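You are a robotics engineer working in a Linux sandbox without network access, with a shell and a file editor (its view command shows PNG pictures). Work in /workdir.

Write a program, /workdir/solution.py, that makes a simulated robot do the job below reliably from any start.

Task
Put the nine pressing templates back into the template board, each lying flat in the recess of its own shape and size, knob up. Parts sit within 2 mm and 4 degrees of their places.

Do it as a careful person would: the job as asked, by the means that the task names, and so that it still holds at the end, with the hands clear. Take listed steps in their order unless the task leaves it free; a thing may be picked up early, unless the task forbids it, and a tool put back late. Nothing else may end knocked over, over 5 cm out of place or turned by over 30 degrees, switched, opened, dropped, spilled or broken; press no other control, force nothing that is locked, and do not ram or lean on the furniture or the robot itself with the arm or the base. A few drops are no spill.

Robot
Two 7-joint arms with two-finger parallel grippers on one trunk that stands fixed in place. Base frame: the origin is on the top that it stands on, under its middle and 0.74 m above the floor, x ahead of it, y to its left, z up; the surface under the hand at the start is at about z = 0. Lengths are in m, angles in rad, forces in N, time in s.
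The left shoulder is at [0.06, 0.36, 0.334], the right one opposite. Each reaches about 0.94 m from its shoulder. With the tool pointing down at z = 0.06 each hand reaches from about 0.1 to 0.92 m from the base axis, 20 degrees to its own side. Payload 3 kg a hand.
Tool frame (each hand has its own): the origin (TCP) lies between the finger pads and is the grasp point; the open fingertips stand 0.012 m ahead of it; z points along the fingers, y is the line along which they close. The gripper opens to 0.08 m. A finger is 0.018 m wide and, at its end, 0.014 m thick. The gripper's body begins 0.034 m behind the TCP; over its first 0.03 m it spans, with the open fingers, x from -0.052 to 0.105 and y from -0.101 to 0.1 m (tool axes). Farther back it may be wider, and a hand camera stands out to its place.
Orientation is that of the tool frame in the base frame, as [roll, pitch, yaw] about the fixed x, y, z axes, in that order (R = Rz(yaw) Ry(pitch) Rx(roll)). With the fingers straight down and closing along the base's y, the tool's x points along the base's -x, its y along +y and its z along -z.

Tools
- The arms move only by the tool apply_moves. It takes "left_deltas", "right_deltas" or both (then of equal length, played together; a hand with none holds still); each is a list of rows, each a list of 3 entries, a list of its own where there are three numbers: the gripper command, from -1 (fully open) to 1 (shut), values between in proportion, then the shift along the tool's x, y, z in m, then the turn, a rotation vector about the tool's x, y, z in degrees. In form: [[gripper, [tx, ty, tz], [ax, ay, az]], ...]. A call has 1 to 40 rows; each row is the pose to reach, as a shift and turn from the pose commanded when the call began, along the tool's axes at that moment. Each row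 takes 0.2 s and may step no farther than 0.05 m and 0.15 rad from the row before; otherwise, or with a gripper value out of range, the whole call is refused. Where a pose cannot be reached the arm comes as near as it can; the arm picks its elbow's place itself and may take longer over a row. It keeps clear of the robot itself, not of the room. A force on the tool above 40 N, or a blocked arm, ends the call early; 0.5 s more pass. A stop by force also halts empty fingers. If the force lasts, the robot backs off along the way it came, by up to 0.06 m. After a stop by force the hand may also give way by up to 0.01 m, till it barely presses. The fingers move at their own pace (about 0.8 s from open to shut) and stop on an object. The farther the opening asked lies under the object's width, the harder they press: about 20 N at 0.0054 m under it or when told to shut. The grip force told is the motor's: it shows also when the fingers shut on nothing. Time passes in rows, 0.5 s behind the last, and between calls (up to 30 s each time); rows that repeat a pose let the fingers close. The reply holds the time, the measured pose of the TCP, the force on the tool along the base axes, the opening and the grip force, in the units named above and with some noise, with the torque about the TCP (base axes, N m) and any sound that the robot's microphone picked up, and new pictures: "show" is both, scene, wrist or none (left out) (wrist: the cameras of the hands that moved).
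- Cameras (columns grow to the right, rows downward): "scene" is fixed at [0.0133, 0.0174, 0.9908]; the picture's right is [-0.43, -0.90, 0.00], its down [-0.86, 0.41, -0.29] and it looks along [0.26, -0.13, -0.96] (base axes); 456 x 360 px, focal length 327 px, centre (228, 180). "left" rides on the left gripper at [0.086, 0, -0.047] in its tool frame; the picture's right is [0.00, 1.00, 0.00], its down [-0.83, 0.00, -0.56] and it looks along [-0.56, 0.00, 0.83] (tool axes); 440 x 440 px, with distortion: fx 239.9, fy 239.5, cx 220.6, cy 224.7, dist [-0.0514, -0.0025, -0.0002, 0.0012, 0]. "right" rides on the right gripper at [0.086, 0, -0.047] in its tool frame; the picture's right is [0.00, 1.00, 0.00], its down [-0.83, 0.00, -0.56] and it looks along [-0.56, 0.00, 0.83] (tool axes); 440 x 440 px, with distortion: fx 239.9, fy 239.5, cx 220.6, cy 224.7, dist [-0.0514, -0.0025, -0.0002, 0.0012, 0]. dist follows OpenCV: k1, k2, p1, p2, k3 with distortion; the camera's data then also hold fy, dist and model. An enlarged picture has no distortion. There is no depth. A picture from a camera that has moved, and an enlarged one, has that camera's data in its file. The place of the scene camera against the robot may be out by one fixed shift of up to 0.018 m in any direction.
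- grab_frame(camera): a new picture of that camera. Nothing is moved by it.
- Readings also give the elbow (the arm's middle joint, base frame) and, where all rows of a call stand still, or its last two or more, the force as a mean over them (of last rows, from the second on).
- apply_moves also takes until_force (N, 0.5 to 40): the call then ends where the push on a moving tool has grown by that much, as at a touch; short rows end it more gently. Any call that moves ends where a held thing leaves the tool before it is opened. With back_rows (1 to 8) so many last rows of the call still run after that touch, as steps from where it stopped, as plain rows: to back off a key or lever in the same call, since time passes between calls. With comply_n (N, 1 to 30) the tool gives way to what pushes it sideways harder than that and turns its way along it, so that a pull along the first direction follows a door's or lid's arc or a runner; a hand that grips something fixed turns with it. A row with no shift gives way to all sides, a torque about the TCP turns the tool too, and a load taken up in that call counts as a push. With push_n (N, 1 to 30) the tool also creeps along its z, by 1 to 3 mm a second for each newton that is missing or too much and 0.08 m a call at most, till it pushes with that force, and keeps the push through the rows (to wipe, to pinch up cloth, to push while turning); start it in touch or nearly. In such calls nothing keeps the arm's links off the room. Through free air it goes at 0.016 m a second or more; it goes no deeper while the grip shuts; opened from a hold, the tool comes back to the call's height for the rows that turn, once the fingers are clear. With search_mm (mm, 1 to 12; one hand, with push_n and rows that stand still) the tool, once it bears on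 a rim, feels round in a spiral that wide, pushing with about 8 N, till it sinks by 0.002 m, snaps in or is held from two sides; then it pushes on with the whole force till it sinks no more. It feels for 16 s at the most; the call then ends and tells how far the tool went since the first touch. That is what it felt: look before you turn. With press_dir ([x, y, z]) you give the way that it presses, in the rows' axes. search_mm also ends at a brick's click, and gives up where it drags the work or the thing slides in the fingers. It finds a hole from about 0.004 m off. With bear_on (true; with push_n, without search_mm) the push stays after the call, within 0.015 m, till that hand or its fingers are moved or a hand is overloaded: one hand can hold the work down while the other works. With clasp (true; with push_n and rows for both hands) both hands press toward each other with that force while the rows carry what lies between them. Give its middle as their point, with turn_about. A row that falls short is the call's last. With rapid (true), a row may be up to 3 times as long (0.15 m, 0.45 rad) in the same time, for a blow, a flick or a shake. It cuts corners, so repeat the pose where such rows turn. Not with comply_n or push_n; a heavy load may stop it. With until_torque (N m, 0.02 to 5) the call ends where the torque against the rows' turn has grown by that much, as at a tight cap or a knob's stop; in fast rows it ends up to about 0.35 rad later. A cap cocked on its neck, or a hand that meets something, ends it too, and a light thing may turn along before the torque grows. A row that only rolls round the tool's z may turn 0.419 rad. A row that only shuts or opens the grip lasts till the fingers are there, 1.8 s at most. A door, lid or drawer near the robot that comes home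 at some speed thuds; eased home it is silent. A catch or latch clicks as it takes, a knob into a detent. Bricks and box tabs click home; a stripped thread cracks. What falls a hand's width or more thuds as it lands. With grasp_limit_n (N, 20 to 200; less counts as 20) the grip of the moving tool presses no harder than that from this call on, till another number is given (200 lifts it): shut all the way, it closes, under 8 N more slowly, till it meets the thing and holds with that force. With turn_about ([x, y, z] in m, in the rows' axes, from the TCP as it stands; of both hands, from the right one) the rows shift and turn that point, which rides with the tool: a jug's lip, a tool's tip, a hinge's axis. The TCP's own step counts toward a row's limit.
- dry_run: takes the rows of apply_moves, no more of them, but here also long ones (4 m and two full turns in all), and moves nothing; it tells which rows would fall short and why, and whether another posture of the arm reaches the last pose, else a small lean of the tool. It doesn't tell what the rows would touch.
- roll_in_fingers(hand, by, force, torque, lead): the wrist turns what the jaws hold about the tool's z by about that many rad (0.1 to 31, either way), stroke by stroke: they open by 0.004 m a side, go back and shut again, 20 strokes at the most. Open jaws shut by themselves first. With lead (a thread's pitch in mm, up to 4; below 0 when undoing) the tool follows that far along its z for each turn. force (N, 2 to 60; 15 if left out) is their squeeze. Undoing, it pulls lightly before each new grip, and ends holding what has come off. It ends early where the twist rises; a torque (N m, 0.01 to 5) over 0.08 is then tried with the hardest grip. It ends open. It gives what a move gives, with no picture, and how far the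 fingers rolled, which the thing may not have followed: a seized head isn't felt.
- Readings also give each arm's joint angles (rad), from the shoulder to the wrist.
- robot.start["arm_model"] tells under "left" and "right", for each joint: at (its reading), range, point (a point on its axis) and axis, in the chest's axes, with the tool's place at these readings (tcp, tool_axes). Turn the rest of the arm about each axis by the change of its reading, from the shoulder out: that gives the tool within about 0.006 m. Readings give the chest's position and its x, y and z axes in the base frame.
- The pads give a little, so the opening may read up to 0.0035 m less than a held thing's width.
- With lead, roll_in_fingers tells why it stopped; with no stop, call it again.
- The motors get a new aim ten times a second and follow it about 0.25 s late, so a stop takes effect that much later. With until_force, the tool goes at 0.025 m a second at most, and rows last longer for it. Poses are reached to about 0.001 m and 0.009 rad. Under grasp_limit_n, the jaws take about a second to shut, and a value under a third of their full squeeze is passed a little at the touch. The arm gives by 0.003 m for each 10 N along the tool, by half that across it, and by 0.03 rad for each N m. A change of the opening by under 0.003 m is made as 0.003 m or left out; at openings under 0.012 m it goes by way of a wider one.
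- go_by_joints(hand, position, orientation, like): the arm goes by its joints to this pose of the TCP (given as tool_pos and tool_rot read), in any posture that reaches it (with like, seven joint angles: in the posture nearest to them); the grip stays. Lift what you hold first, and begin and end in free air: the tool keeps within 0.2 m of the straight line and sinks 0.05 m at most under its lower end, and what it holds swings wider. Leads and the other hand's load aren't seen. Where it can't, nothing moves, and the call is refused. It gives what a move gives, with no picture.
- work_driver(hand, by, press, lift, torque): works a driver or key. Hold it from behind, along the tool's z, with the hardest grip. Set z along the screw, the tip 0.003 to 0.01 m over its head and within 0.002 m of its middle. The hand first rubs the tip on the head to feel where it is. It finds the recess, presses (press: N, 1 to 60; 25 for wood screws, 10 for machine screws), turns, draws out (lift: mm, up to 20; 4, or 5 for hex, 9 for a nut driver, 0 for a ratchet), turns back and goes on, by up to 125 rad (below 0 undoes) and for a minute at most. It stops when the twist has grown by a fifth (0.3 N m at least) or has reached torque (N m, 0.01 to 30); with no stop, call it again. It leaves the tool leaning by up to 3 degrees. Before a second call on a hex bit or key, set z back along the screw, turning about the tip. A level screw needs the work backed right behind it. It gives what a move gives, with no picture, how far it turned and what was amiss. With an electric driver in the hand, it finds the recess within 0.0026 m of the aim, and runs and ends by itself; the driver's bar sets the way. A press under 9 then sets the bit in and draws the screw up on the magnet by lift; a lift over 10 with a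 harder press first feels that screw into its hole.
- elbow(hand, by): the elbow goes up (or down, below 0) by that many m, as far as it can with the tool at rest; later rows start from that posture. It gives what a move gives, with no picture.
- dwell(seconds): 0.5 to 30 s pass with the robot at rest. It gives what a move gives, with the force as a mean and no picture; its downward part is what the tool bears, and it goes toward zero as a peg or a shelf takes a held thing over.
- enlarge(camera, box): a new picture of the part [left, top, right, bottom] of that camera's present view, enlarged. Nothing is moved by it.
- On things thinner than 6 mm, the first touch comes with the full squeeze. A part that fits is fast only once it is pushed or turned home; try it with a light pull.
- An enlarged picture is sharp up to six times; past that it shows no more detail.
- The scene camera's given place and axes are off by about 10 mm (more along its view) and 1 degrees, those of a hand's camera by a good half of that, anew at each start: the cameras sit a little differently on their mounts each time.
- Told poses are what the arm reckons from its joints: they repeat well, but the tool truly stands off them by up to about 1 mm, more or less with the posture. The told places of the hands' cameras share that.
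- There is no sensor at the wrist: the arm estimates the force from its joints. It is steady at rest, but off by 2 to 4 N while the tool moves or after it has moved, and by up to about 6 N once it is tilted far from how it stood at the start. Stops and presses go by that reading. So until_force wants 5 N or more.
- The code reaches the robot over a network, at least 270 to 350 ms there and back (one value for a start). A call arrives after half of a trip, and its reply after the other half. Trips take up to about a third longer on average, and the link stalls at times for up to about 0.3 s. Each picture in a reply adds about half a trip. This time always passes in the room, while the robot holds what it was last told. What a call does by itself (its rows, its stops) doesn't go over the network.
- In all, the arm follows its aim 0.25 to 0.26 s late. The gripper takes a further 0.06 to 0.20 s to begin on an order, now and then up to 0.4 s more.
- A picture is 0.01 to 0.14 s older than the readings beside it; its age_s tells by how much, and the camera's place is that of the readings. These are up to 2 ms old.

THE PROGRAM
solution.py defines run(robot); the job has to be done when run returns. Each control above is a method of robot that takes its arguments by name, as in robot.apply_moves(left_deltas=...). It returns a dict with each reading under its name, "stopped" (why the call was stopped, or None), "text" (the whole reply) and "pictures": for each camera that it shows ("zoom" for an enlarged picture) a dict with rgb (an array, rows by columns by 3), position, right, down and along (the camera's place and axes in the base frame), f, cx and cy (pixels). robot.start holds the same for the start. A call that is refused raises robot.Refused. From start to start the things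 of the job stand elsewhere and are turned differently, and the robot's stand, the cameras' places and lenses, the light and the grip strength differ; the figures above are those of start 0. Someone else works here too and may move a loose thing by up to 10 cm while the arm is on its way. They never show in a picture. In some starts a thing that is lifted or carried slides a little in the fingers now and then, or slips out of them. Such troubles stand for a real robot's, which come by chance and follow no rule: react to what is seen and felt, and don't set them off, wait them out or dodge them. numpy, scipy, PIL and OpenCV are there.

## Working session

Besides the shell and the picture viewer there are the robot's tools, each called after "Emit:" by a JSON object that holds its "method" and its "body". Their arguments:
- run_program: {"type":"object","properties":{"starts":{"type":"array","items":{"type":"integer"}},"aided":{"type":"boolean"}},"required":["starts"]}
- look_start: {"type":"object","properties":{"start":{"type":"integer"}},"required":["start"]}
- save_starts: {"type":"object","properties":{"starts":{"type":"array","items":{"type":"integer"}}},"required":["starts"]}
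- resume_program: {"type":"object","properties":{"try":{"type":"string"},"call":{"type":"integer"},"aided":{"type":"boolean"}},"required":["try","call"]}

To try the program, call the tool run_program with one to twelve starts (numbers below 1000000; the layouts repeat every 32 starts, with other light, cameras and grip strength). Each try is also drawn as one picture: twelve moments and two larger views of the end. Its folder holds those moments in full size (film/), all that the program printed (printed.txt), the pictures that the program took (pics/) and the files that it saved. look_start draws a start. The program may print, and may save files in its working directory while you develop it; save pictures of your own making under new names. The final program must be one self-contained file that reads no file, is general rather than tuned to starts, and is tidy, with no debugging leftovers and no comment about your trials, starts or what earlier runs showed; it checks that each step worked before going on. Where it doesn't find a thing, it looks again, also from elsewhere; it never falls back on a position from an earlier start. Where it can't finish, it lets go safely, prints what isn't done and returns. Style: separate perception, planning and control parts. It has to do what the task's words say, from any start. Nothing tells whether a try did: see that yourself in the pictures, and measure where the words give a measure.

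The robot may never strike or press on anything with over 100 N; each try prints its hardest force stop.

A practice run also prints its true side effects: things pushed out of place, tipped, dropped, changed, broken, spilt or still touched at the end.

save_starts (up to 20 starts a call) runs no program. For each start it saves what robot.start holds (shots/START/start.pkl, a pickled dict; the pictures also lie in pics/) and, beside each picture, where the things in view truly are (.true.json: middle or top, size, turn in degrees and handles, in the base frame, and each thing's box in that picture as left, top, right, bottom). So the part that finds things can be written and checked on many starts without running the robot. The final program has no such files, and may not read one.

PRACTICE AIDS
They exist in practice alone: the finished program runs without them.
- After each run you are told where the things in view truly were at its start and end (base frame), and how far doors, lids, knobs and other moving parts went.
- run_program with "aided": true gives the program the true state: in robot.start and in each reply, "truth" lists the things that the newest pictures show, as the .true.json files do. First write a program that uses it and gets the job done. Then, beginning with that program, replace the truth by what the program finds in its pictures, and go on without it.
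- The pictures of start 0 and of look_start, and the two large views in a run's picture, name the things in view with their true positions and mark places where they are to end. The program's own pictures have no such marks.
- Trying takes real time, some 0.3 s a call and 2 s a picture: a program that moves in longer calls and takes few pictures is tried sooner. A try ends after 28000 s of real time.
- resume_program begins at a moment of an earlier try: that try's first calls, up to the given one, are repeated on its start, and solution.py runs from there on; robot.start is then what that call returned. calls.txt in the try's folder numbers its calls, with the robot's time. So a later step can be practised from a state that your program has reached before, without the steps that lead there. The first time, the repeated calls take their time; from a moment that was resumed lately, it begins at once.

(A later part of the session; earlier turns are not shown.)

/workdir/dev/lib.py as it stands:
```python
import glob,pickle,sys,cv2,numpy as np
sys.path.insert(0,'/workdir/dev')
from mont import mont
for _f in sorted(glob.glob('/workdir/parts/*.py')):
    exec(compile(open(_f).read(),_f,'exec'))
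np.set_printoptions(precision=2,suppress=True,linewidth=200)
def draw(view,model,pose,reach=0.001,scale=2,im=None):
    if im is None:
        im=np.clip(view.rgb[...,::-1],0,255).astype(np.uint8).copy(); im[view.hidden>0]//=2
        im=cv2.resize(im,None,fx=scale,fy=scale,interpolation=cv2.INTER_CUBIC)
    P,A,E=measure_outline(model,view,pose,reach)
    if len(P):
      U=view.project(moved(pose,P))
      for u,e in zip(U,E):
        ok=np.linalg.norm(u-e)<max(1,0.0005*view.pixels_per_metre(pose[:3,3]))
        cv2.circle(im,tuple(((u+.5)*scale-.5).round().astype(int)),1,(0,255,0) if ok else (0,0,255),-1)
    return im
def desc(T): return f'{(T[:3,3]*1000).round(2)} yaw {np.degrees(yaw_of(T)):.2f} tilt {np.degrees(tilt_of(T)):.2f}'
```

```bash
cd /workdir; cat parts/50_control.py; cat parts/60_job.py
```

```text
# ---------------------------------------------------------------------------
# Control
# ---------------------------------------------------------------------------

FULL_OPENING = 0.08
KNOB_OPENING = 0.038
TOUCH_FORCE = 8.0


class Setback(Exception):
    """A step didn't work out."""


class Balk(Setback):
    """The robot can't make a move from the posture chosen."""


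class Impasse(Setback):
    """Trying again at once wouldn't help."""


class Arms:
    """The robot's moves and its latest readings."""

    def __init__(self, robot):
        self.robot, self.readings = robot, robot.start
        self.grips = dict.fromkeys(HANDS, -1.0)

    def call(self, name, **arguments):
        """Returns why the call was stopped, if it was."""
        try:
            self.readings = getattr(self.robot, name)(**arguments)
        except self.robot.Refused as refusal:
            raise Balk(f"{name} was refused: {refusal}") from None
        return self.readings["stopped"]

    def tool(self, hand):
        rotation = Rotation.from_euler("xyz", self.readings[hand + "_tool_rot"]).as_matrix()
        return make_pose(rotation, self.readings[hand + "_tool_pos"])

    def joints(self, hand):
        return np.array(self.readings[hand + "_joint angles"], float)

    def opening(self, hand):
        return float(self.readings[hand + "_gripper_width"])

    def holds_knob(self, hand):
        return KNOB_RADIUS < self.opening(hand) < 2 * KNOB_RADIUS + 0.003

    def row(self, hand, step):
        return [self.grips[hand], step[:3].tolist(), np.degrees(step[3:]).tolist()]

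    def rows(self, hand, targets, pace):
        rows, start = [], np.zeros(6)
        for target in targets:
            end = to_step(inverse(self.tool(hand)) @ target)
            shift, turn = np.linalg.norm((end - start).reshape(2, 3), axis=1)
            count = int(np.clip(np.ceil(max(shift / pace, turn / 0.1)), 1, 38 // len(targets)))
            rows += [self.row(hand, step) for step in np.linspace(start, end, count + 1)[1:]]
            start = end
        return rows

    def can_reach(self, hand, targets):
        rows = [self.row(hand, to_step(inverse(self.tool(hand)) @ target)) for target in targets]
        try:
            return "every row is in reach" in self.robot.dry_run(**{hand + "_deltas": rows})["text"]
        except self.robot.Refused:
            return False

    def move(self, hand, *targets, pace=0.015, **options):
        """Straight moves, by `pace` metres a row. Returns why they were stopped, if they were."""
        rows = self.rows(hand, targets, pace)
        return self.call("apply_moves", **{hand + "_deltas": rows + rows[-1:]}, show="none",
                         **options)

    def move_exactly(self, hand, target):
        """A straight move through free air, with corrections of what is left over."""
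        for _ in range(4):
            stopped = self.move(hand, target)
            if stopped:
                raise Setback(f"the move was stopped: {stopped}")
            if is_near(self.tool(hand), target, 0.0004, 0.006):
                return
        if not is_near(self.tool(hand), target, 0.0015, 0.02):
            raise Balk("the hand didn't get to its place")

    def swing(self, hand, joints):
        """A move in joint space."""
        pose = tool_pose(hand, joints)
        stopped = self.call("go_by_joints", hand=hand, position=pose[:3, 3].tolist(),
                            orientation=Rotation.from_matrix(pose[:3, :3]).as_euler("xyz").tolist(),
                            like=joints.tolist())
        if stopped:
            raise Setback(f"the move was stopped: {stopped}")

    def set_opening(self, hand, opening):
        grip = 1 - 2 * opening / FULL_OPENING
        if grip != self.grips[hand]:
            self.grips[hand] = grip
            self.call("apply_moves", **{hand + "_deltas": [self.row(hand, np.zeros(6))]},
                      show="none")

    def rest(self):
        self.call("dwell", seconds=0.6)


class Cameras:
    """The robot's pictures, as views with what is known of each camera applied."""

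    def __init__(self, arms):
        self.arms = arms
        self.mounts = {}
        self.whole_pictures = {camera: [] for camera in HANDS}
        self.greys = {camera: np.zeros(3) for camera in HANDS}

    def scene(self):
        view = View(self.arms.robot.grab_frame(camera="scene")["pictures"]["scene"])
        view.grey = find_grey([view.rgb])
        return view

    def shoot(self, hand, centre=None, radius=None):
        """A hand camera's whole picture, or the part that shows a ball about a point."""
        self.arms.rest()
        box = self.box(hand, centre, radius)
        picture = self.arms.robot.enlarge(camera=hand, box=box)["pictures"]["zoom"]
        view = View(picture, self.arms.tool(hand), self.arms.opening(hand))
        if centre is None and hand not in self.mounts:
            self.whole_pictures[hand].append(view.rgb)
            self.greys[hand] = find_grey(self.whole_pictures[hand])
        return self.adjusted(hand, view)

    def box(self, hand, centre, radius):
        lens = self.arms.robot.start["pictures"][hand]
        size = np.array(lens["rgb"].shape[1::-1])
        if centre is None:
            return [0, 0, *size.tolist()]
        camera = self.arms.tool(hand) @ HAND_CAMERA @ self.mounts.get(hand, np.eye(4))
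        local = moved(inverse(camera), centre)
        scale = lens["f"] / max(local[2], 0.02)
        half = int(np.clip(radius * scale, size.min() / 12 + 1, size.min() / 2))
        middle = np.clip(local[:2] * scale + (lens["cx"], lens["cy"]), half, size - half).astype(int)
        return np.r_[middle - half, middle + half].tolist()

    def adjusted(self, hand, view):
        view.pose = view.told_pose @ self.mounts.get(hand, np.eye(4))
        view.grey = self.greys[hand]
        solids = [moved(view.tool, points) for points in gripper_solids(view.opening)]
        view.hidden = view.silhouette(solids, 0.0012 if hand in self.mounts else 0.007)
        return view


# ---------------------------------------------------------------------------
# The job
# ---------------------------------------------------------------------------

SURVEY_HEIGHT = 0.44
STEREO_BASE = 0.05
SPOT_RADIUS = 0.05
REFUSALS = 7
ATTEMPTS = 8
ROUNDS = 3


@dataclass
class Load:
    """A template in a hand."""
    hand: str
    template: Template
    grip: np.ndarray          # its pose in the tool frame
    origin: np.ndarray        # where it was taken from
    spot: np.ndarray = None   # where on the table it is to go, if not into its recess
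    misses: int = 0


class Job:
    def __init__(self, robot):
        self.arms = Arms(robot)
        self.cameras = Cameras(self.arms)
        self.room = Room()
        self.loose = {}           # template -> its pose, for those that lie about and are found
        self.seated = set()
        self.load = None
        self.parked = set()
        self.stations = []        # points of the table that the survey looks down on
        self.table_grid, self.bare = None, None

    # -- the whole --

    def run(self):
        self.clear_view()
        self.survey()
        for _ in range(ROUNDS):
            for template in self.order():
                self.put_back(template)
            self.check_board()
            if len(self.seated) == len(TEMPLATES):
                break

    def order(self):
        """Those lying on the board first, then each hand's share, the easy ones first."""
        def rank(template):
            if template not in self.loose:
                return 4, 0.0
            transfer = self.plan(template, [])
            if self.loose[template][2, 3] > PLATE_THICKNESS:
                return 0, transfer.cost
            return (3 if transfer.hand is None else 1 + HANDS.index(transfer.hand)), transfer.cost

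        return sorted((other for other in TEMPLATES if other not in self.seated), key=rank)

    def put_back(self, template):
        """Bring a template into its recess, going on from wherever a setback leaves it."""
        for _ in range(ATTEMPTS):
            try:
                if self.load is None:
                    self.fetch(template)
                if self.load is not None and self.load.spot is not None:
                    self.set_down()
                elif self.load is not None:
                    self.insert()
            except Setback as setback:
                print(f"{template.name}: {setback}")
                self.recover()
                if isinstance(setback, Impasse):
                    break
            if template in self.seated:
                print(f"{template.name}: in its recess")
                break
        self.free_hand()

    def recover(self):
        """Notice a lost load, and get the hands off the table."""
        if self.load is not None and not self.arms.holds_knob(self.load.hand):
            print(f"{self.load.template.name}: it has left the fingers")
            self.load = None
        for hand in set(HANDS) - self.parked:
            if self.load is None:
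                self.arms.set_opening(hand, KNOB_OPENING)
            rise = BOARD_HEIGHT + GRASP_HEIGHT + HOVER - self.arms.tool(hand)[2, 3]
            if rise > 0.025:
                self.withdraw(hand, min(rise, HOVER))

    def free_hand(self):
        """Lay down what is held: where it came from, else on any free spot."""
        if self.load is None:
            return
        for spot in [self.load.origin] + self.free_spots():
            try:
                self.load.spot = spot
                self.set_down()
            except Setback as setback:
                print(f"while laying a template down: {setback}")
                self.recover()
            if self.load is None:
                return

    def finish(self):
        """Let go, take the hands away and tell what is left."""
        for step in [self.recover, self.free_hand] + [partial(self.park, hand) for hand in HANDS]:
            try:
                step()
            except Setback as setback:
                print(f"while clearing the hands: {setback}")
        left = [template.name for template in TEMPLATES if template not in self.seated]
        print("Not done: " + ", ".join(left) if left else "All templates are in their recesses.")

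    # -- getting about --

    def seat(self, template):
        return self.room.board @ template.seat

    def update_room(self, without=None):
        self.room.joints = {hand: self.arms.joints(hand) for hand in HANDS}
        poses = [pose for template, pose in self.loose.items() if template is not without]
        poses += [self.seat(template) for template in self.seated]
        self.room.knobs = np.reshape([moved(pose, (0, 0, KNOB_TOP - KNOB_RADIUS))
                                      for pose in poses], (-1, 3))

    def travel(self, hand, stance):
        """Bring an arm into a stance, the other one being out of the way."""
        if stance.joints is None:
            raise Setback("there is no room for the hand")
        self.park(other_hand(hand))
        self.parked.discard(hand)
        self.follow_route(hand, stance.joints)

    def follow_route(self, hand, goal):
        """Bring an arm into a posture, by another route where the robot refuses a move."""
        load = NO_SPHERES if self.load is None else load_spheres(self.load.template, self.load.grip)
        refused = []
        while len(refused) < REFUSALS:
            self.update_room()
            route = plan_route(self.room, hand, goal, load, refused)
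            if route is None:
                break
            try:
                for joints in route:
                    self.arms.swing(hand, joints)
                return
            except Balk:
                refused.append((self.arms.joints(hand), joints))
        self.room.balked.append((hand, goal))
        raise Balk("no route was found")

    def park(self, hand):
        for attempts_left in (2, 1, 0):
            if hand in self.parked:
                return
            self.update_room()
            stance = parking_stance(self.room, hand)
            if stance.joints is None:
                raise Setback("there is no room to park")
            try:
                self.follow_route(hand, stance.joints)
                self.parked.add(hand)
            except Balk:
                if not attempts_left:
                    raise
            finally:
                self.room.resting[hand] = self.arms.joints(hand)

    def clear_view(self):
        """Lift both hands above whatever may stand on the table, then park them."""
        for hand in HANDS:
            tool = self.arms.tool(hand)
            rise = max(UNSEEN_HEIGHT + 0.1 - tool[2, 3], 0.0)
            self.arms.move(hand, raised(tool, rise), pace=0.03)
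        self.room.resting = {hand: self.arms.joints(hand) for hand in HANDS}
        for hand in reversed(HANDS):
            self.park(hand)

    def withdraw(self, hand, height=HOVER):
        """Draw a hand back along its fingers; a load first goes straight up, out of any recess."""
        tool = self.arms.tool(hand)
        lift = RECESS_DEPTH + 0.002 if self.load is not None and tool[2, 3] > 0.03 else 0.0
        lifted = raised(tool, lift)
        self.arms.move(hand, lifted, drawn_back(lifted, height - lift), pace=0.012)

    def go_and_look(self, target, offset, hands=None, rolls=GRASP_YAWS[::2]):
        """Point a hand's camera at a target. Returns the hand, or None if none got there."""
        hands = hands or list(self.cameras.mounts)
        for _ in range(2):
            self.update_room()
            stances = {hand: viewing_stance(self.room, hand, target, np.array(offset), rolls)
                       for hand in hands}
            hand = min(hands, key=lambda hand: stances[hand].cost + 2.0 * (hand in self.parked))
            try:
                self.travel(hand, stances[hand])
                return hand
            except Setback as setback:
                print(f"on the way to a viewpoint: {setback}")
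        return None

    # -- the survey --

    def survey(self):
        """Find the board, map the things around it, and find the templates."""
        hand = HANDS[0]
        board = self.first_sight_of_board(hand)
        self.stations = [np.r_[board[:2, 3] + (x, y), 0.0] for x, ys in
                         ((0.06, (0.28, 0.0, -0.28)), (-0.14, (-0.28, 0.0, 0.28))) for y in ys]
        groups = [self.stereo_views(hand) for station in self.stations
                  if self.go_and_look(station, (0.0, 0.0, SURVEY_HEIGHT), [hand])]
        self.room.board = board
        self.calibrate(hand, [view for group in groups for view in group[::2]])
        groups = [[self.cameras.adjusted(hand, view) for view in group] for group in groups]
        stereo = [(view, stereo_heights(view, partners)) for view, *partners in groups]
        self.room.set_heights(map_heights(stereo, self.is_known))

        views = [group[0] for group in groups]
< truncated lines 373-388 >
..._board(BoardModel(), self.cameras.shoot(hand), grid)
        if fit is None:
            raise Impasse("the board wasn't found")
        return levelled(fit.pose, BOARD_HEIGHT)

    def stereo_views(self, hand):
        """Three pictures, from here and from two places close by."""
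        start, views = self.arms.tool(hand), [self.cameras.shoot(hand)]
        outward = np.r_[start[:2, 3] - SHOULDERS[hand][:2], 0.0]
        reach = np.linalg.norm(outward)
        outward *= math.copysign(STEREO_BASE, 0.45 - reach) / reach
        for turn in (-0.7, 0.7):
            self.arms.move(hand, make_pose(None, rot_z(turn) @ outward) @ start, pace=0.03)
            views.append(self.cameras.shoot(hand))
        return views

    def is_known(self, points):
        """Which points belong to the robot, the board or a template."""
        def within(centre, radius):
            return np.linalg.norm(points[:, :2] - centre[:2], axis=1) < radius

        on_board = moved(inverse(self.room.board), points)
        known = ((np.abs(on_board[:, :2]) < BOARD_OUTLINE.max(0) + 0.012).all(1)
                 & (on_board[:, 2] < 0.03))
        for pose in self.loose.values():
            known |= within(pose[:, 3], 0.025) & (points[:, 2] < 0.05)
        for shoulder in SHOULDERS.values():
            known |= within(shoulder, 0.16) & (points[:, 2] > 0.12)
        return known | (stand_gaps(points) < 0.03)

    def views_round_board(self, hand):
        """Close pictures of the board, with the camera placed and rolled in different ways."""
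        views, middle = [], self.room.board[:3, 3]
        facing = math.atan2(*(middle - SHOULDERS[hand])[1::-1])
        for offset, roll in (((-0.03, 0.1, 0.23), -1.0), ((-0.14, 0.0, 0.2), 0.0),
                             ((-0.03, -0.1, 0.23), 1.0)):
            if self.go_and_look(middle, offset, [hand], facing + roll + np.array([0.0, -0.3, 0.3])):
                views.append(self.cameras.shoot(hand))
        return views

    def calibrate(self, hand, views):
        """Work out from pictures of the board how a hand's camera sits, and where the board is."""
        model, sightings = self.board_model(), []
        grid = Grid.around(self.room.board[:2, 3], 0.33, 0.004)
        for view in nearest_views(views, self.room.board[:3, 3], 6):
            fit = search_board(model, self.cameras.adjusted(hand, view), grid)
            if fit is not None:
                sightings.append((view, fit_pose(model, [view], fit.pose, FREE, CLOSE_SEARCH)))
        if len(sightings) < 2:
            raise Setback(f"the {hand} hand's camera doesn't see enough of the board")
        self.cameras.mounts[hand], self.room.board = calibrate_mount(sightings)

    # -- looking --

    def board_model(self, extra=()):
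        return BoardModel(self.seated, list(self.loose.items()) + list(extra))

    def note_loose(self, template, pose):
        self.loose[template] = pose
        self.room.clear_round(pose[:3, 3])

    def search(self, template, views, grid):
        """Look for a template on the table and on the board, and note where it is."""
        on_board = Grid.around(self.room.board[:2, 3], 0.2, grid.cell)
        fits = (search_template(template, views, grid, 0.0)
                + search_template(template, views, on_board, BOARD_HEIGHT - 0.002))
        fits = [fit for fit in fits
                if self.room.distance_to_things(moved(fit.pose, [(0.0, 0.0, 0.07)]))[0] > 0.005]
        if fits:
            self.note_loose(template, max(fits, key=lambda fit: fit.support).pose)
        return bool(fits)

    def find(self, template):
        """Look for a template below the hand that was used last, then all over the table."""
        busy = min(HANDS, key=lambda hand: hand in self.parked)
        here = self.arms.tool(busy)[:3, 3] * (1, 1, 0)
        stations = sorted(self.stations, key=lambda station: np.linalg.norm(station - here))
        sights = [(here, (0.0, 0.0, 0.3))]
        for offset in ((0.0, 0.0, 0.36), (-0.1, 0.1, 0.3)):
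            sights += [(station, offset) for station in stations]
        for target, offset in sights:
            hand = self.go_and_look(target, offset)
            grid = Grid.around(target, 0.32, 0.002)
            if hand and self.search(template, [self.cameras.shoot(hand)], grid):
                return
        raise Impasse("it wasn't found")

    def sight_board(self, view, extra):
        """The board's pose as a close picture shows it; None if it shows too little of it."""
        fit = fit_pose(self.board_model(extra), [view], self.room.board, NUDGED, WIDE_SEARCH[1:])
        if fit.support < 0.5 or fit.count < 30:
            return None
        self.room.board = levelled(fit.pose, self.room.board[2, 3])
        return fit.pose

    def search_moved_board(self, view):
        """The board's pose in a wide picture, wherever near its old place it is; else None."""
        grid = Grid.around(self.room.board[:2, 3], 0.33, 0.003)
        fit = search_board(self.board_model(), view, grid)
        if fit is not None and math.dist(fit.pose[:2, 3], self.room.board[:2, 3]) > 0.003:
            self.room.board = levelled(fit.pose, self.room.board[2, 3])
        return fit and fit.pose

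    def sight_template(self, hand, template):
        """Look closely at a template, and note whether it is seated or where it lies."""
        expected = self.loose.pop(template)
        at_seat = is_near(expected, self.seat(template), 0.008, 0.15)
        view = self.cameras.shoot(hand, expected[:3, 3], 0.085 if at_seat else 0.065)
        if at_seat:
            board = self.sight_board(view, [(template, expected)])
            if is_seated(template, view, self.room.board if board is None else board):
                self.seated.add(template)
                return
        fit = refit_template(template, [view], expected)
        if fit is None or fit.support < 0.86:
            view = self.cameras.shoot(hand)
            if self.search(template, [view], Grid.around(expected[:2, 3], 0.18, 0.0015)):
                found = refit_template(template, [view], self.loose.pop(template))
                fit = max(filter(None, (fit, found)), key=lambda fit: fit.support, default=None)
        if fit is None:
            raise Setback("it isn't seen where it was")
        self.note_loose(template, fit.pose)

    def sight_load(self, view):
        """Measure how the held template sits in the fingers."""
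        load = self.load
        if not self.arms.holds_knob(load.hand):
            raise Setback("the fingers are empty")
        fit = fit_grip(load.template, view, load.grip)
        if fit.support > 0.5:
            load.grip = inverse(view.tool) @ fit.pose

    def inspect(self, template):
        """Go and look at a template from close above."""
        hand = self.go_and_look(self.loose[template][:3, 3], (0.0, 0.0, 0.16))
        if hand:
            self.sight_template(hand, template)

    def check_board(self):
        """Look at the whole board from two sides, and closely at any template that is in doubt."""
        middle, views = self.room.board[:3, 3], []
        for side in (-1, 1):
            hand = self.go_and_look(middle, (-0.05, 0.09 * side, 0.24))
            if hand:
                view = self.cameras.shoot(hand, middle, 0.2)
                seen = self.search_moved_board(view)
                if seen is not None:
                    view.pose = self.room.board @ inverse(seen) @ view.pose
                    views.append(view)
        for template in TEMPLATES:
            if template in self.seated and not fit_seated(template, views, self.room.board):
                self.seated.discard(template)
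                self.loose[template] = self.seat(template)
                try:
                    self.inspect(template)
                except Setback as setback:
                    print(f"{template.name}: {setback}")

    # -- handling --

    def free_spots(self, count=6):
        """Bare places on the table, well apart, where a template can be laid and taken again."""
        space = ndimage.distance_transform_edt(self.bare) * self.table_grid.cell
        points = at_height(self.table_grid.points()[::4, ::4][space[::4, ::4] > SPOT_RADIUS], 0.0)
        for pose in self.loose.values():
            points = points[np.linalg.norm(points - pose[:3, 3], axis=1) > 0.1]
        points = points[(self.room.distance_to_work(points + (0, 0, 0.06)) > 0.059)
                        & (self.room.distance_to_things(points) > SPOT_RADIUS)]
        reach = np.linalg.norm(points[:, :2] - SHOULDERS[HANDS[0]][:2], axis=1)
        costs = (np.abs(reach - 0.42) + 0.3 * np.linalg.norm(points - self.room.board[:3, 3], axis=1)
                 - 2 * np.minimum(self.room.distance_to_things(points + (0, 0, 0.07)), 0.13))
        spots = []
        for point in points[np.argsort(costs)]:
            if len(spots) < count and all(math.dist(point, spot) > 0.08 for spot in spots):
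                spots.append(point)
        return [make_pose(None, spot) for spot in spots]

    def mark_bare(self, template, pose):
        """Note that the table is free where a template lay."""
        if pose[2, 3] < PLATE_THICKNESS:
            outline = moved(pose, at_height(template.outline, 0.0))
            corners = np.round(self.table_grid.index(outline)[:, ::-1]).astype(np.int32)
            footprint = cv2.fillConvexPoly(np.zeros(self.bare.shape, np.uint8), corners, 1)
            self.bare |= cv2.dilate(footprint, disc(5)) > 0

    def plan(self, template, spots):
        self.update_room(without=template)
        return plan_transfer(self.room, self.loose[template], self.seat(template), spots)

    def fetch(self, template):
        """Go to a template and look at it closely; unless it is seated, pick it up."""
        if template not in self.loose:
            self.find(template)
        transfer = self.plan(template, self.free_spots())
        hand = transfer.hand
        if hand is None:
            before = self.loose[template]
            self.inspect(template)
            if template in self.seated:
                return
            unchanged = is_near(self.loose[template], before, 0.003, 0.05)
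            raise (Impasse if unchanged else Setback)("no way to take it was found")
        if hand not in self.cameras.mounts:
            self.calibrate(hand, self.views_round_board(hand))
            self.update_room(without=template)

        expected = self.loose[template]
        stance = stance_above(self.room, hand, expected @ transfer.grasp)
        self.arms.set_opening(hand, KNOB_OPENING)
        self.travel(hand, stance)
        self.sight_template(hand, template)
        if template not in self.seated:
            if not is_near(self.loose[template], expected, 0.012, 0.15):
                raise Setback("it doesn't lie where it was seen before")
            self.pick_up(template, transfer, stance)

    def descend(self, hand, stance, near, target, pace):
        """Go exactly to a pose near a target, then on until the target is reached or touched."""
        if not self.arms.can_reach(hand, [near, target]):
            self.room.balked.append((hand, stance.joints))
            raise Balk("the hand can't go down from here")
        self.arms.move_exactly(hand, near)
        self.arms.move(hand, target, pace=pace, until_force=TOUCH_FORCE)

    def pick_up(self, template, transfer, stance):
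        hand, pose = transfer.hand, self.loose[template]
        target = pose @ transfer.grasp
        self.descend(hand, stance, drawn_back(target, 0.02), target, pace=0.004)
        if not is_near(self.arms.tool(hand), target, 0.003, 0.03):
            raise Setback("the hand didn't get down to the knob")
        self.arms.set_opening(hand, 0.0)
        if not self.arms.holds_knob(hand):
            raise Setback("the fingers didn't close on the knob")

        grip = inverse(self.arms.tool(hand)) @ pose
        grip[1, 3] -= moved(grip, (0.0, 0.0, KNOB_TOP - 0.005))[1]   # the fingers centre the knob
        self.load = Load(hand, template, grip, self.loose.pop(template), transfer.spot)
        self.mark_bare(template, pose)
        self.withdraw(hand)
        if transfer.spot is None:
            self.sight_load(self.cameras.shoot(hand, self.held_pose()[:3, 3], 0.06))

    def held_pose(self):
        return self.arms.tool(self.load.hand) @ self.load.grip

    def carry_above(self, pose):
        """Bring the load to HOVER above a pose. Returns the stance taken."""
        load = self.load
        self.update_room()
        stance = stance_above(self.room, load.hand, pose @ inverse(load.grip))
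        if stance.joints is None:
            load.spot = load.origin
        self.travel(load.hand, stance)
        return stance

    def lower(self, stance, pose, above):
        """Lower the load onto a pose, the last part straight down. Returns how high it stays."""
        hand, target = self.load.hand, pose @ inverse(self.load.grip)
        self.descend(hand, stance, raised(target, above), raised(target, -0.0015), pace=0.0015)
        if not self.arms.holds_knob(hand):
            raise Setback("the fingers are empty")
        return self.arms.tool(hand)[2, 3] - target[2, 3]

    def release(self):
        """Open the fingers, note where the load lies, and draw the hand back."""
        hand = self.load.hand
        self.loose[self.load.template], self.load = self.held_pose(), None
        self.arms.set_opening(hand, KNOB_OPENING)
        self.withdraw(hand)

    def set_down(self):
        """Lay the load on its spot."""
        template, spot = self.load.template, self.load.spot
        self.lower(self.carry_above(spot), spot, 0.015)
        self.release()
        self.loose[template] = spot

    def insert(self):
        """Carry the load to its recess, line both up in one picture, lower it and look again."""
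        load, hand, template = self.load, self.load.hand, self.load.template
        stance = self.carry_above(self.seat(template))
        view = self.cameras.shoot(hand, raised(self.held_pose(), -HOVER / 2)[:3, 3], 0.085)
        self.sight_load(view)
        board = self.sight_board(view, [(template, self.held_pose())])
        if board is None:
            self.search_moved_board(self.cameras.shoot(hand))
            raise Setback("the board isn't seen where it was")
        height = self.lower(stance, board @ template.seat, RECESS_DEPTH + 0.004)
        if height > 0.7 * RECESS_DEPTH:
            load.misses += 1
            on_the_rim = height < 1.8 * RECESS_DEPTH
            if load.misses < 2 or not on_the_rim:
                load.spot = None if load.misses < 2 else load.origin
                raise Setback(f"it stayed {1000 * height:.1f} mm above its seat")
        self.release()
        self.sight_template(hand, template)


def run(robot):
    job = Job(robot)
    try:
        job.run()
    except Setback as setback:
        print(f"Stopped early: {setback}")
    finally:
        job.finish()
```

```bash
cd /workdir; sed -n 155,185p parts/40_planning.py; sed -n 212,245p parts/60_job.py; cat dev/t8.py; cat dev/t9.py
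```

```text
def other_hand(hand):
    return HANDS[1 - HANDS.index(hand)]


class Room:
    """What an arm has to keep clear of."""

    def __init__(self):
        self.joints = {}          # hand -> its arm's joint angles
        self.resting = {}         # hand -> its arm's joint angles while the other arm moves
        self.board = None
        self.knobs = np.zeros((0, 3))
        self.balked = []          # (hand, joint angles) that the robot couldn't work from
        self.heights, self.field = None, None
        self.set_heights(np.where(near_shoulders(ROOM_GRID), 0.0, UNSEEN_HEIGHT))

    def set_heights(self, heights):
        levels = np.arange(0.0, 0.55, ROOM_GRID.cell)
        solid = heights[..., None] > levels
        self.heights = heights
        self.field = (ndimage.distance_transform_edt(~solid) - 0.5) * ROOM_GRID.cell

    def clear_round(self, point):
        """Strike off the low things that were measured where a template turns out to lie."""
        near = np.linalg.norm(ROOM_GRID.points() - point[:2], axis=-1) < 0.035
        mistaken = near & (self.heights > 0) & (self.heights < point[2] + 0.05)
        if mistaken.any():
            self.set_heights(self.heights * ~mistaken)

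    def distance_to_things(self, points):
                         ((0.06, (0.28, 0.0, -0.28)), (-0.14, (-0.28, 0.0, 0.28))) for y in ys]
        groups = [self.stereo_views(hand) for station in self.stations
                  if self.go_and_look(station, (0.0, 0.0, SURVEY_HEIGHT), [hand])]
        self.room.board = board
        self.calibrate(hand, [view for group in groups for view in group[::2]])
        groups = [[self.cameras.adjusted(hand, view) for view in group] for group in groups]
        stereo = [(view, stereo_heights(view, partners)) for view, *partners in groups]
        self.room.set_heights(map_heights(stereo, self.is_known))

        views = [group[0] for group in groups]
        self.calibrate(hand, views + self.views_round_board(hand))
        views = [self.cameras.adjusted(hand, view) for view in views]
        self.table_grid = Grid.around(self.room.board[:2, 3] - (0.05, 0.0), (0.4, 0.55), 0.0025)
        for template in TEMPLATES:
            self.search(template, views, self.table_grid)
        self.room.set_heights(map_heights(stereo, self.is_known))
        samples = [pose[:2, 3] + circle(0.05, 8) for pose in self.loose.values()]
        samples.append(moved(self.room.board, at_height(1.15 * BOARD_OUTLINE, 0.0))[:, :2])
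        self.bare = map_bare_table(views, self.table_grid, np.concatenate(samples))

    def first_sight_of_board(self, hand):
        grid = Grid.around((0.4, 0.0), (0.5, 0.9), 0.004)
        fit = search_board(BoardModel(), self.cameras.scene(), grid)
        for y in (-0.2, -0.5, 0.1, 0.4):
            if fit is None and self.go_and_look(np.array([0.38, y, 0.0]), (0, 0, 0.5), [hand]):
                fit = search_board(BoardModel(), self.cameras.shoot(hand), grid)
        if fit is None:
            raise Impasse("the board wasn't found")
        return levelled(fit.pose, BOARD_HEIGHT)

    def stereo_views(self, hand):
        """Three pictures, from here and from two places close by."""
        start, views = self.arms.tool(hand), [self.cameras.shoot(hand)]
        outward = np.r_[start[:2, 3] - SHOULDERS[hand][:2], 0.0]
from lib import *
from layouts import things
import time
def truth_room(i):
    T=things(i);P=ROOM_GRID.points();H=np.zeros(ROOM_GRID.shape)
    for n,t in T.items():
        if n.endswith(' template') or n=='template board': continue
        loc=(P-t['centre'][:2])@rot_z(np.radians(t['yaw']))[:2,:2];s=np.array(t['size'])
        ins=(np.abs(loc)<s[:2]/2+0.005).all(-1);top=t['foot_top_z'][1]
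        h=np.clip((loc[...,1]+s[1]/2+0.005)*1.43,0,top) if 'leaflet' in n else top
        H=np.maximum(H,ins*h)
    H[P[...,0]>0.78]=0.5
    r=Room();r.set_heights(H);b=T['template board'];r.board=flat_pose(*b['centre'][:2],0.019,np.radians(b['yaw']))
    s=pickle.load(open(f'shots/{i}/start.pkl','rb'));r.joints={h:np.array(s[h+'_joint angles']) for h in HANDS}
    r.resting=dict(r.joints)
    for h in HANDS: r.resting[h]=r.joints[h]=parking_stance(r,h).joints
    poses={t:flat_pose(*T[t.name+' template']['centre'][:2],0,np.radians(T[t.name+' template']['yaw'])) for t in TEMPLATES if t.name+' template' in T}
    return r,poses
if __name__=='__main__':
  for i in map(int,sys.argv[1:]):
    r,poses=truth_room(i);print('start',i,r.board[:2,3],len(poses))
    for t,p in poses.items():
        t0=time.time();r.knobs=np.array([moved(q,(0,0,0.016)) for u,q in poses.items() if u is not t])
        spots=[flat_pose(*q[:2,3],0,0) for u,q in poses.items() if u is not t]
        keep=r.knobs;tr=plan_transfer(r,p,r.board@t.seat,[]);t1=time.time()
        if tr.hand is None:
            r.knobs=keep[:0];tr=plan_transfer(r,p,r.board@t.seat,spots)
        if tr.hand is None: print('  ',t.name,'NONE',p[:2,3]);continue
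        a=stance_above(r,tr.hand,p@tr.grasp);b=stance_above(r,tr.hand,(r.board@t.seat if tr.spot is None else tr.spot)@tr.grasp)
        home=r.joints[tr.hand];r1=plan_route(r,tr.hand,a.joints,NO_SPHERES,[]);r.joints[tr.hand]=a.joints;L=load_spheres(t,inverse(tr.grasp));r2=plan_route(r,tr.hand,b.joints,L,[]);r3=plan_route(r,tr.hand,b.joints,L,[(np.ones(7)*9,)*2]*3);r.joints[tr.hand]=home
        if tr.cost>5.5 or not r1 or not r2 or not r3: print('  ',t.name[:8].ljust(8),p[:2,3],f'{tr.cost:.1f}',tr.hand,'lean',round(np.pi-tilt_of(tr.grasp),2),'SPOT' if tr.spot is not None else '',a.joints,r.gaps(tr.hand,a.joints[None])[0]*100,r1 and len(r1),r2 and len(r2),r3 and len(r3),f'{t1-t0:.1f} {time.time()-t1:.1f}')
from t8 import *
cases=[(12,'flap'),(13,'large pocket'),(20,'large pocket'),(25,'placket'),(24,'large pocket'),(1,'red collar')]
for i,name in cases:
    r,poses=truth_room(i);t=[u for u in TEMPLATES if u.name==name][0];p=poses[t]
    r.knobs=np.zeros((0,3))
    print(i,name,p[:2,3]*1000,np.hypot(p[0,3]-.057,p[1,3]+.36), 'parked',r.resting['right'])
    for style in ((-0.5,0.005,0),(-0.56,0.006,0),(0.5,-0.002,0),(0.75,-0.002,0),(0.9,-0.002,0),(1.0,-0.002,0)):
        hg=np.array([r.hand_gaps(p@grasp_pose(y,style)) for y in GRASP_YAWS]);k=hg[:,2].argmax()
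        txt=f'   {style[0]:5.2f} hand gaps {hg[k]*1000} n{(hg>LEAST_GAPS).all(1).sum()}'
        for h in HANDS:
            c=grasp_costs(r,h,p,style);best=-1;nn=0
            for y in GRASP_YAWS[(hg>LEAST_GAPS).all(1)]:
                J=postures(h,p@grasp_pose(y,style));nn+=len(J)
                if len(J): best=max(best,r.gaps(h,J)[:,2].max())
            txt+=f' | {h} cost {c.min():.1f} n{nn} robotgap {best*1000:.0f}'
        print(txt)
```

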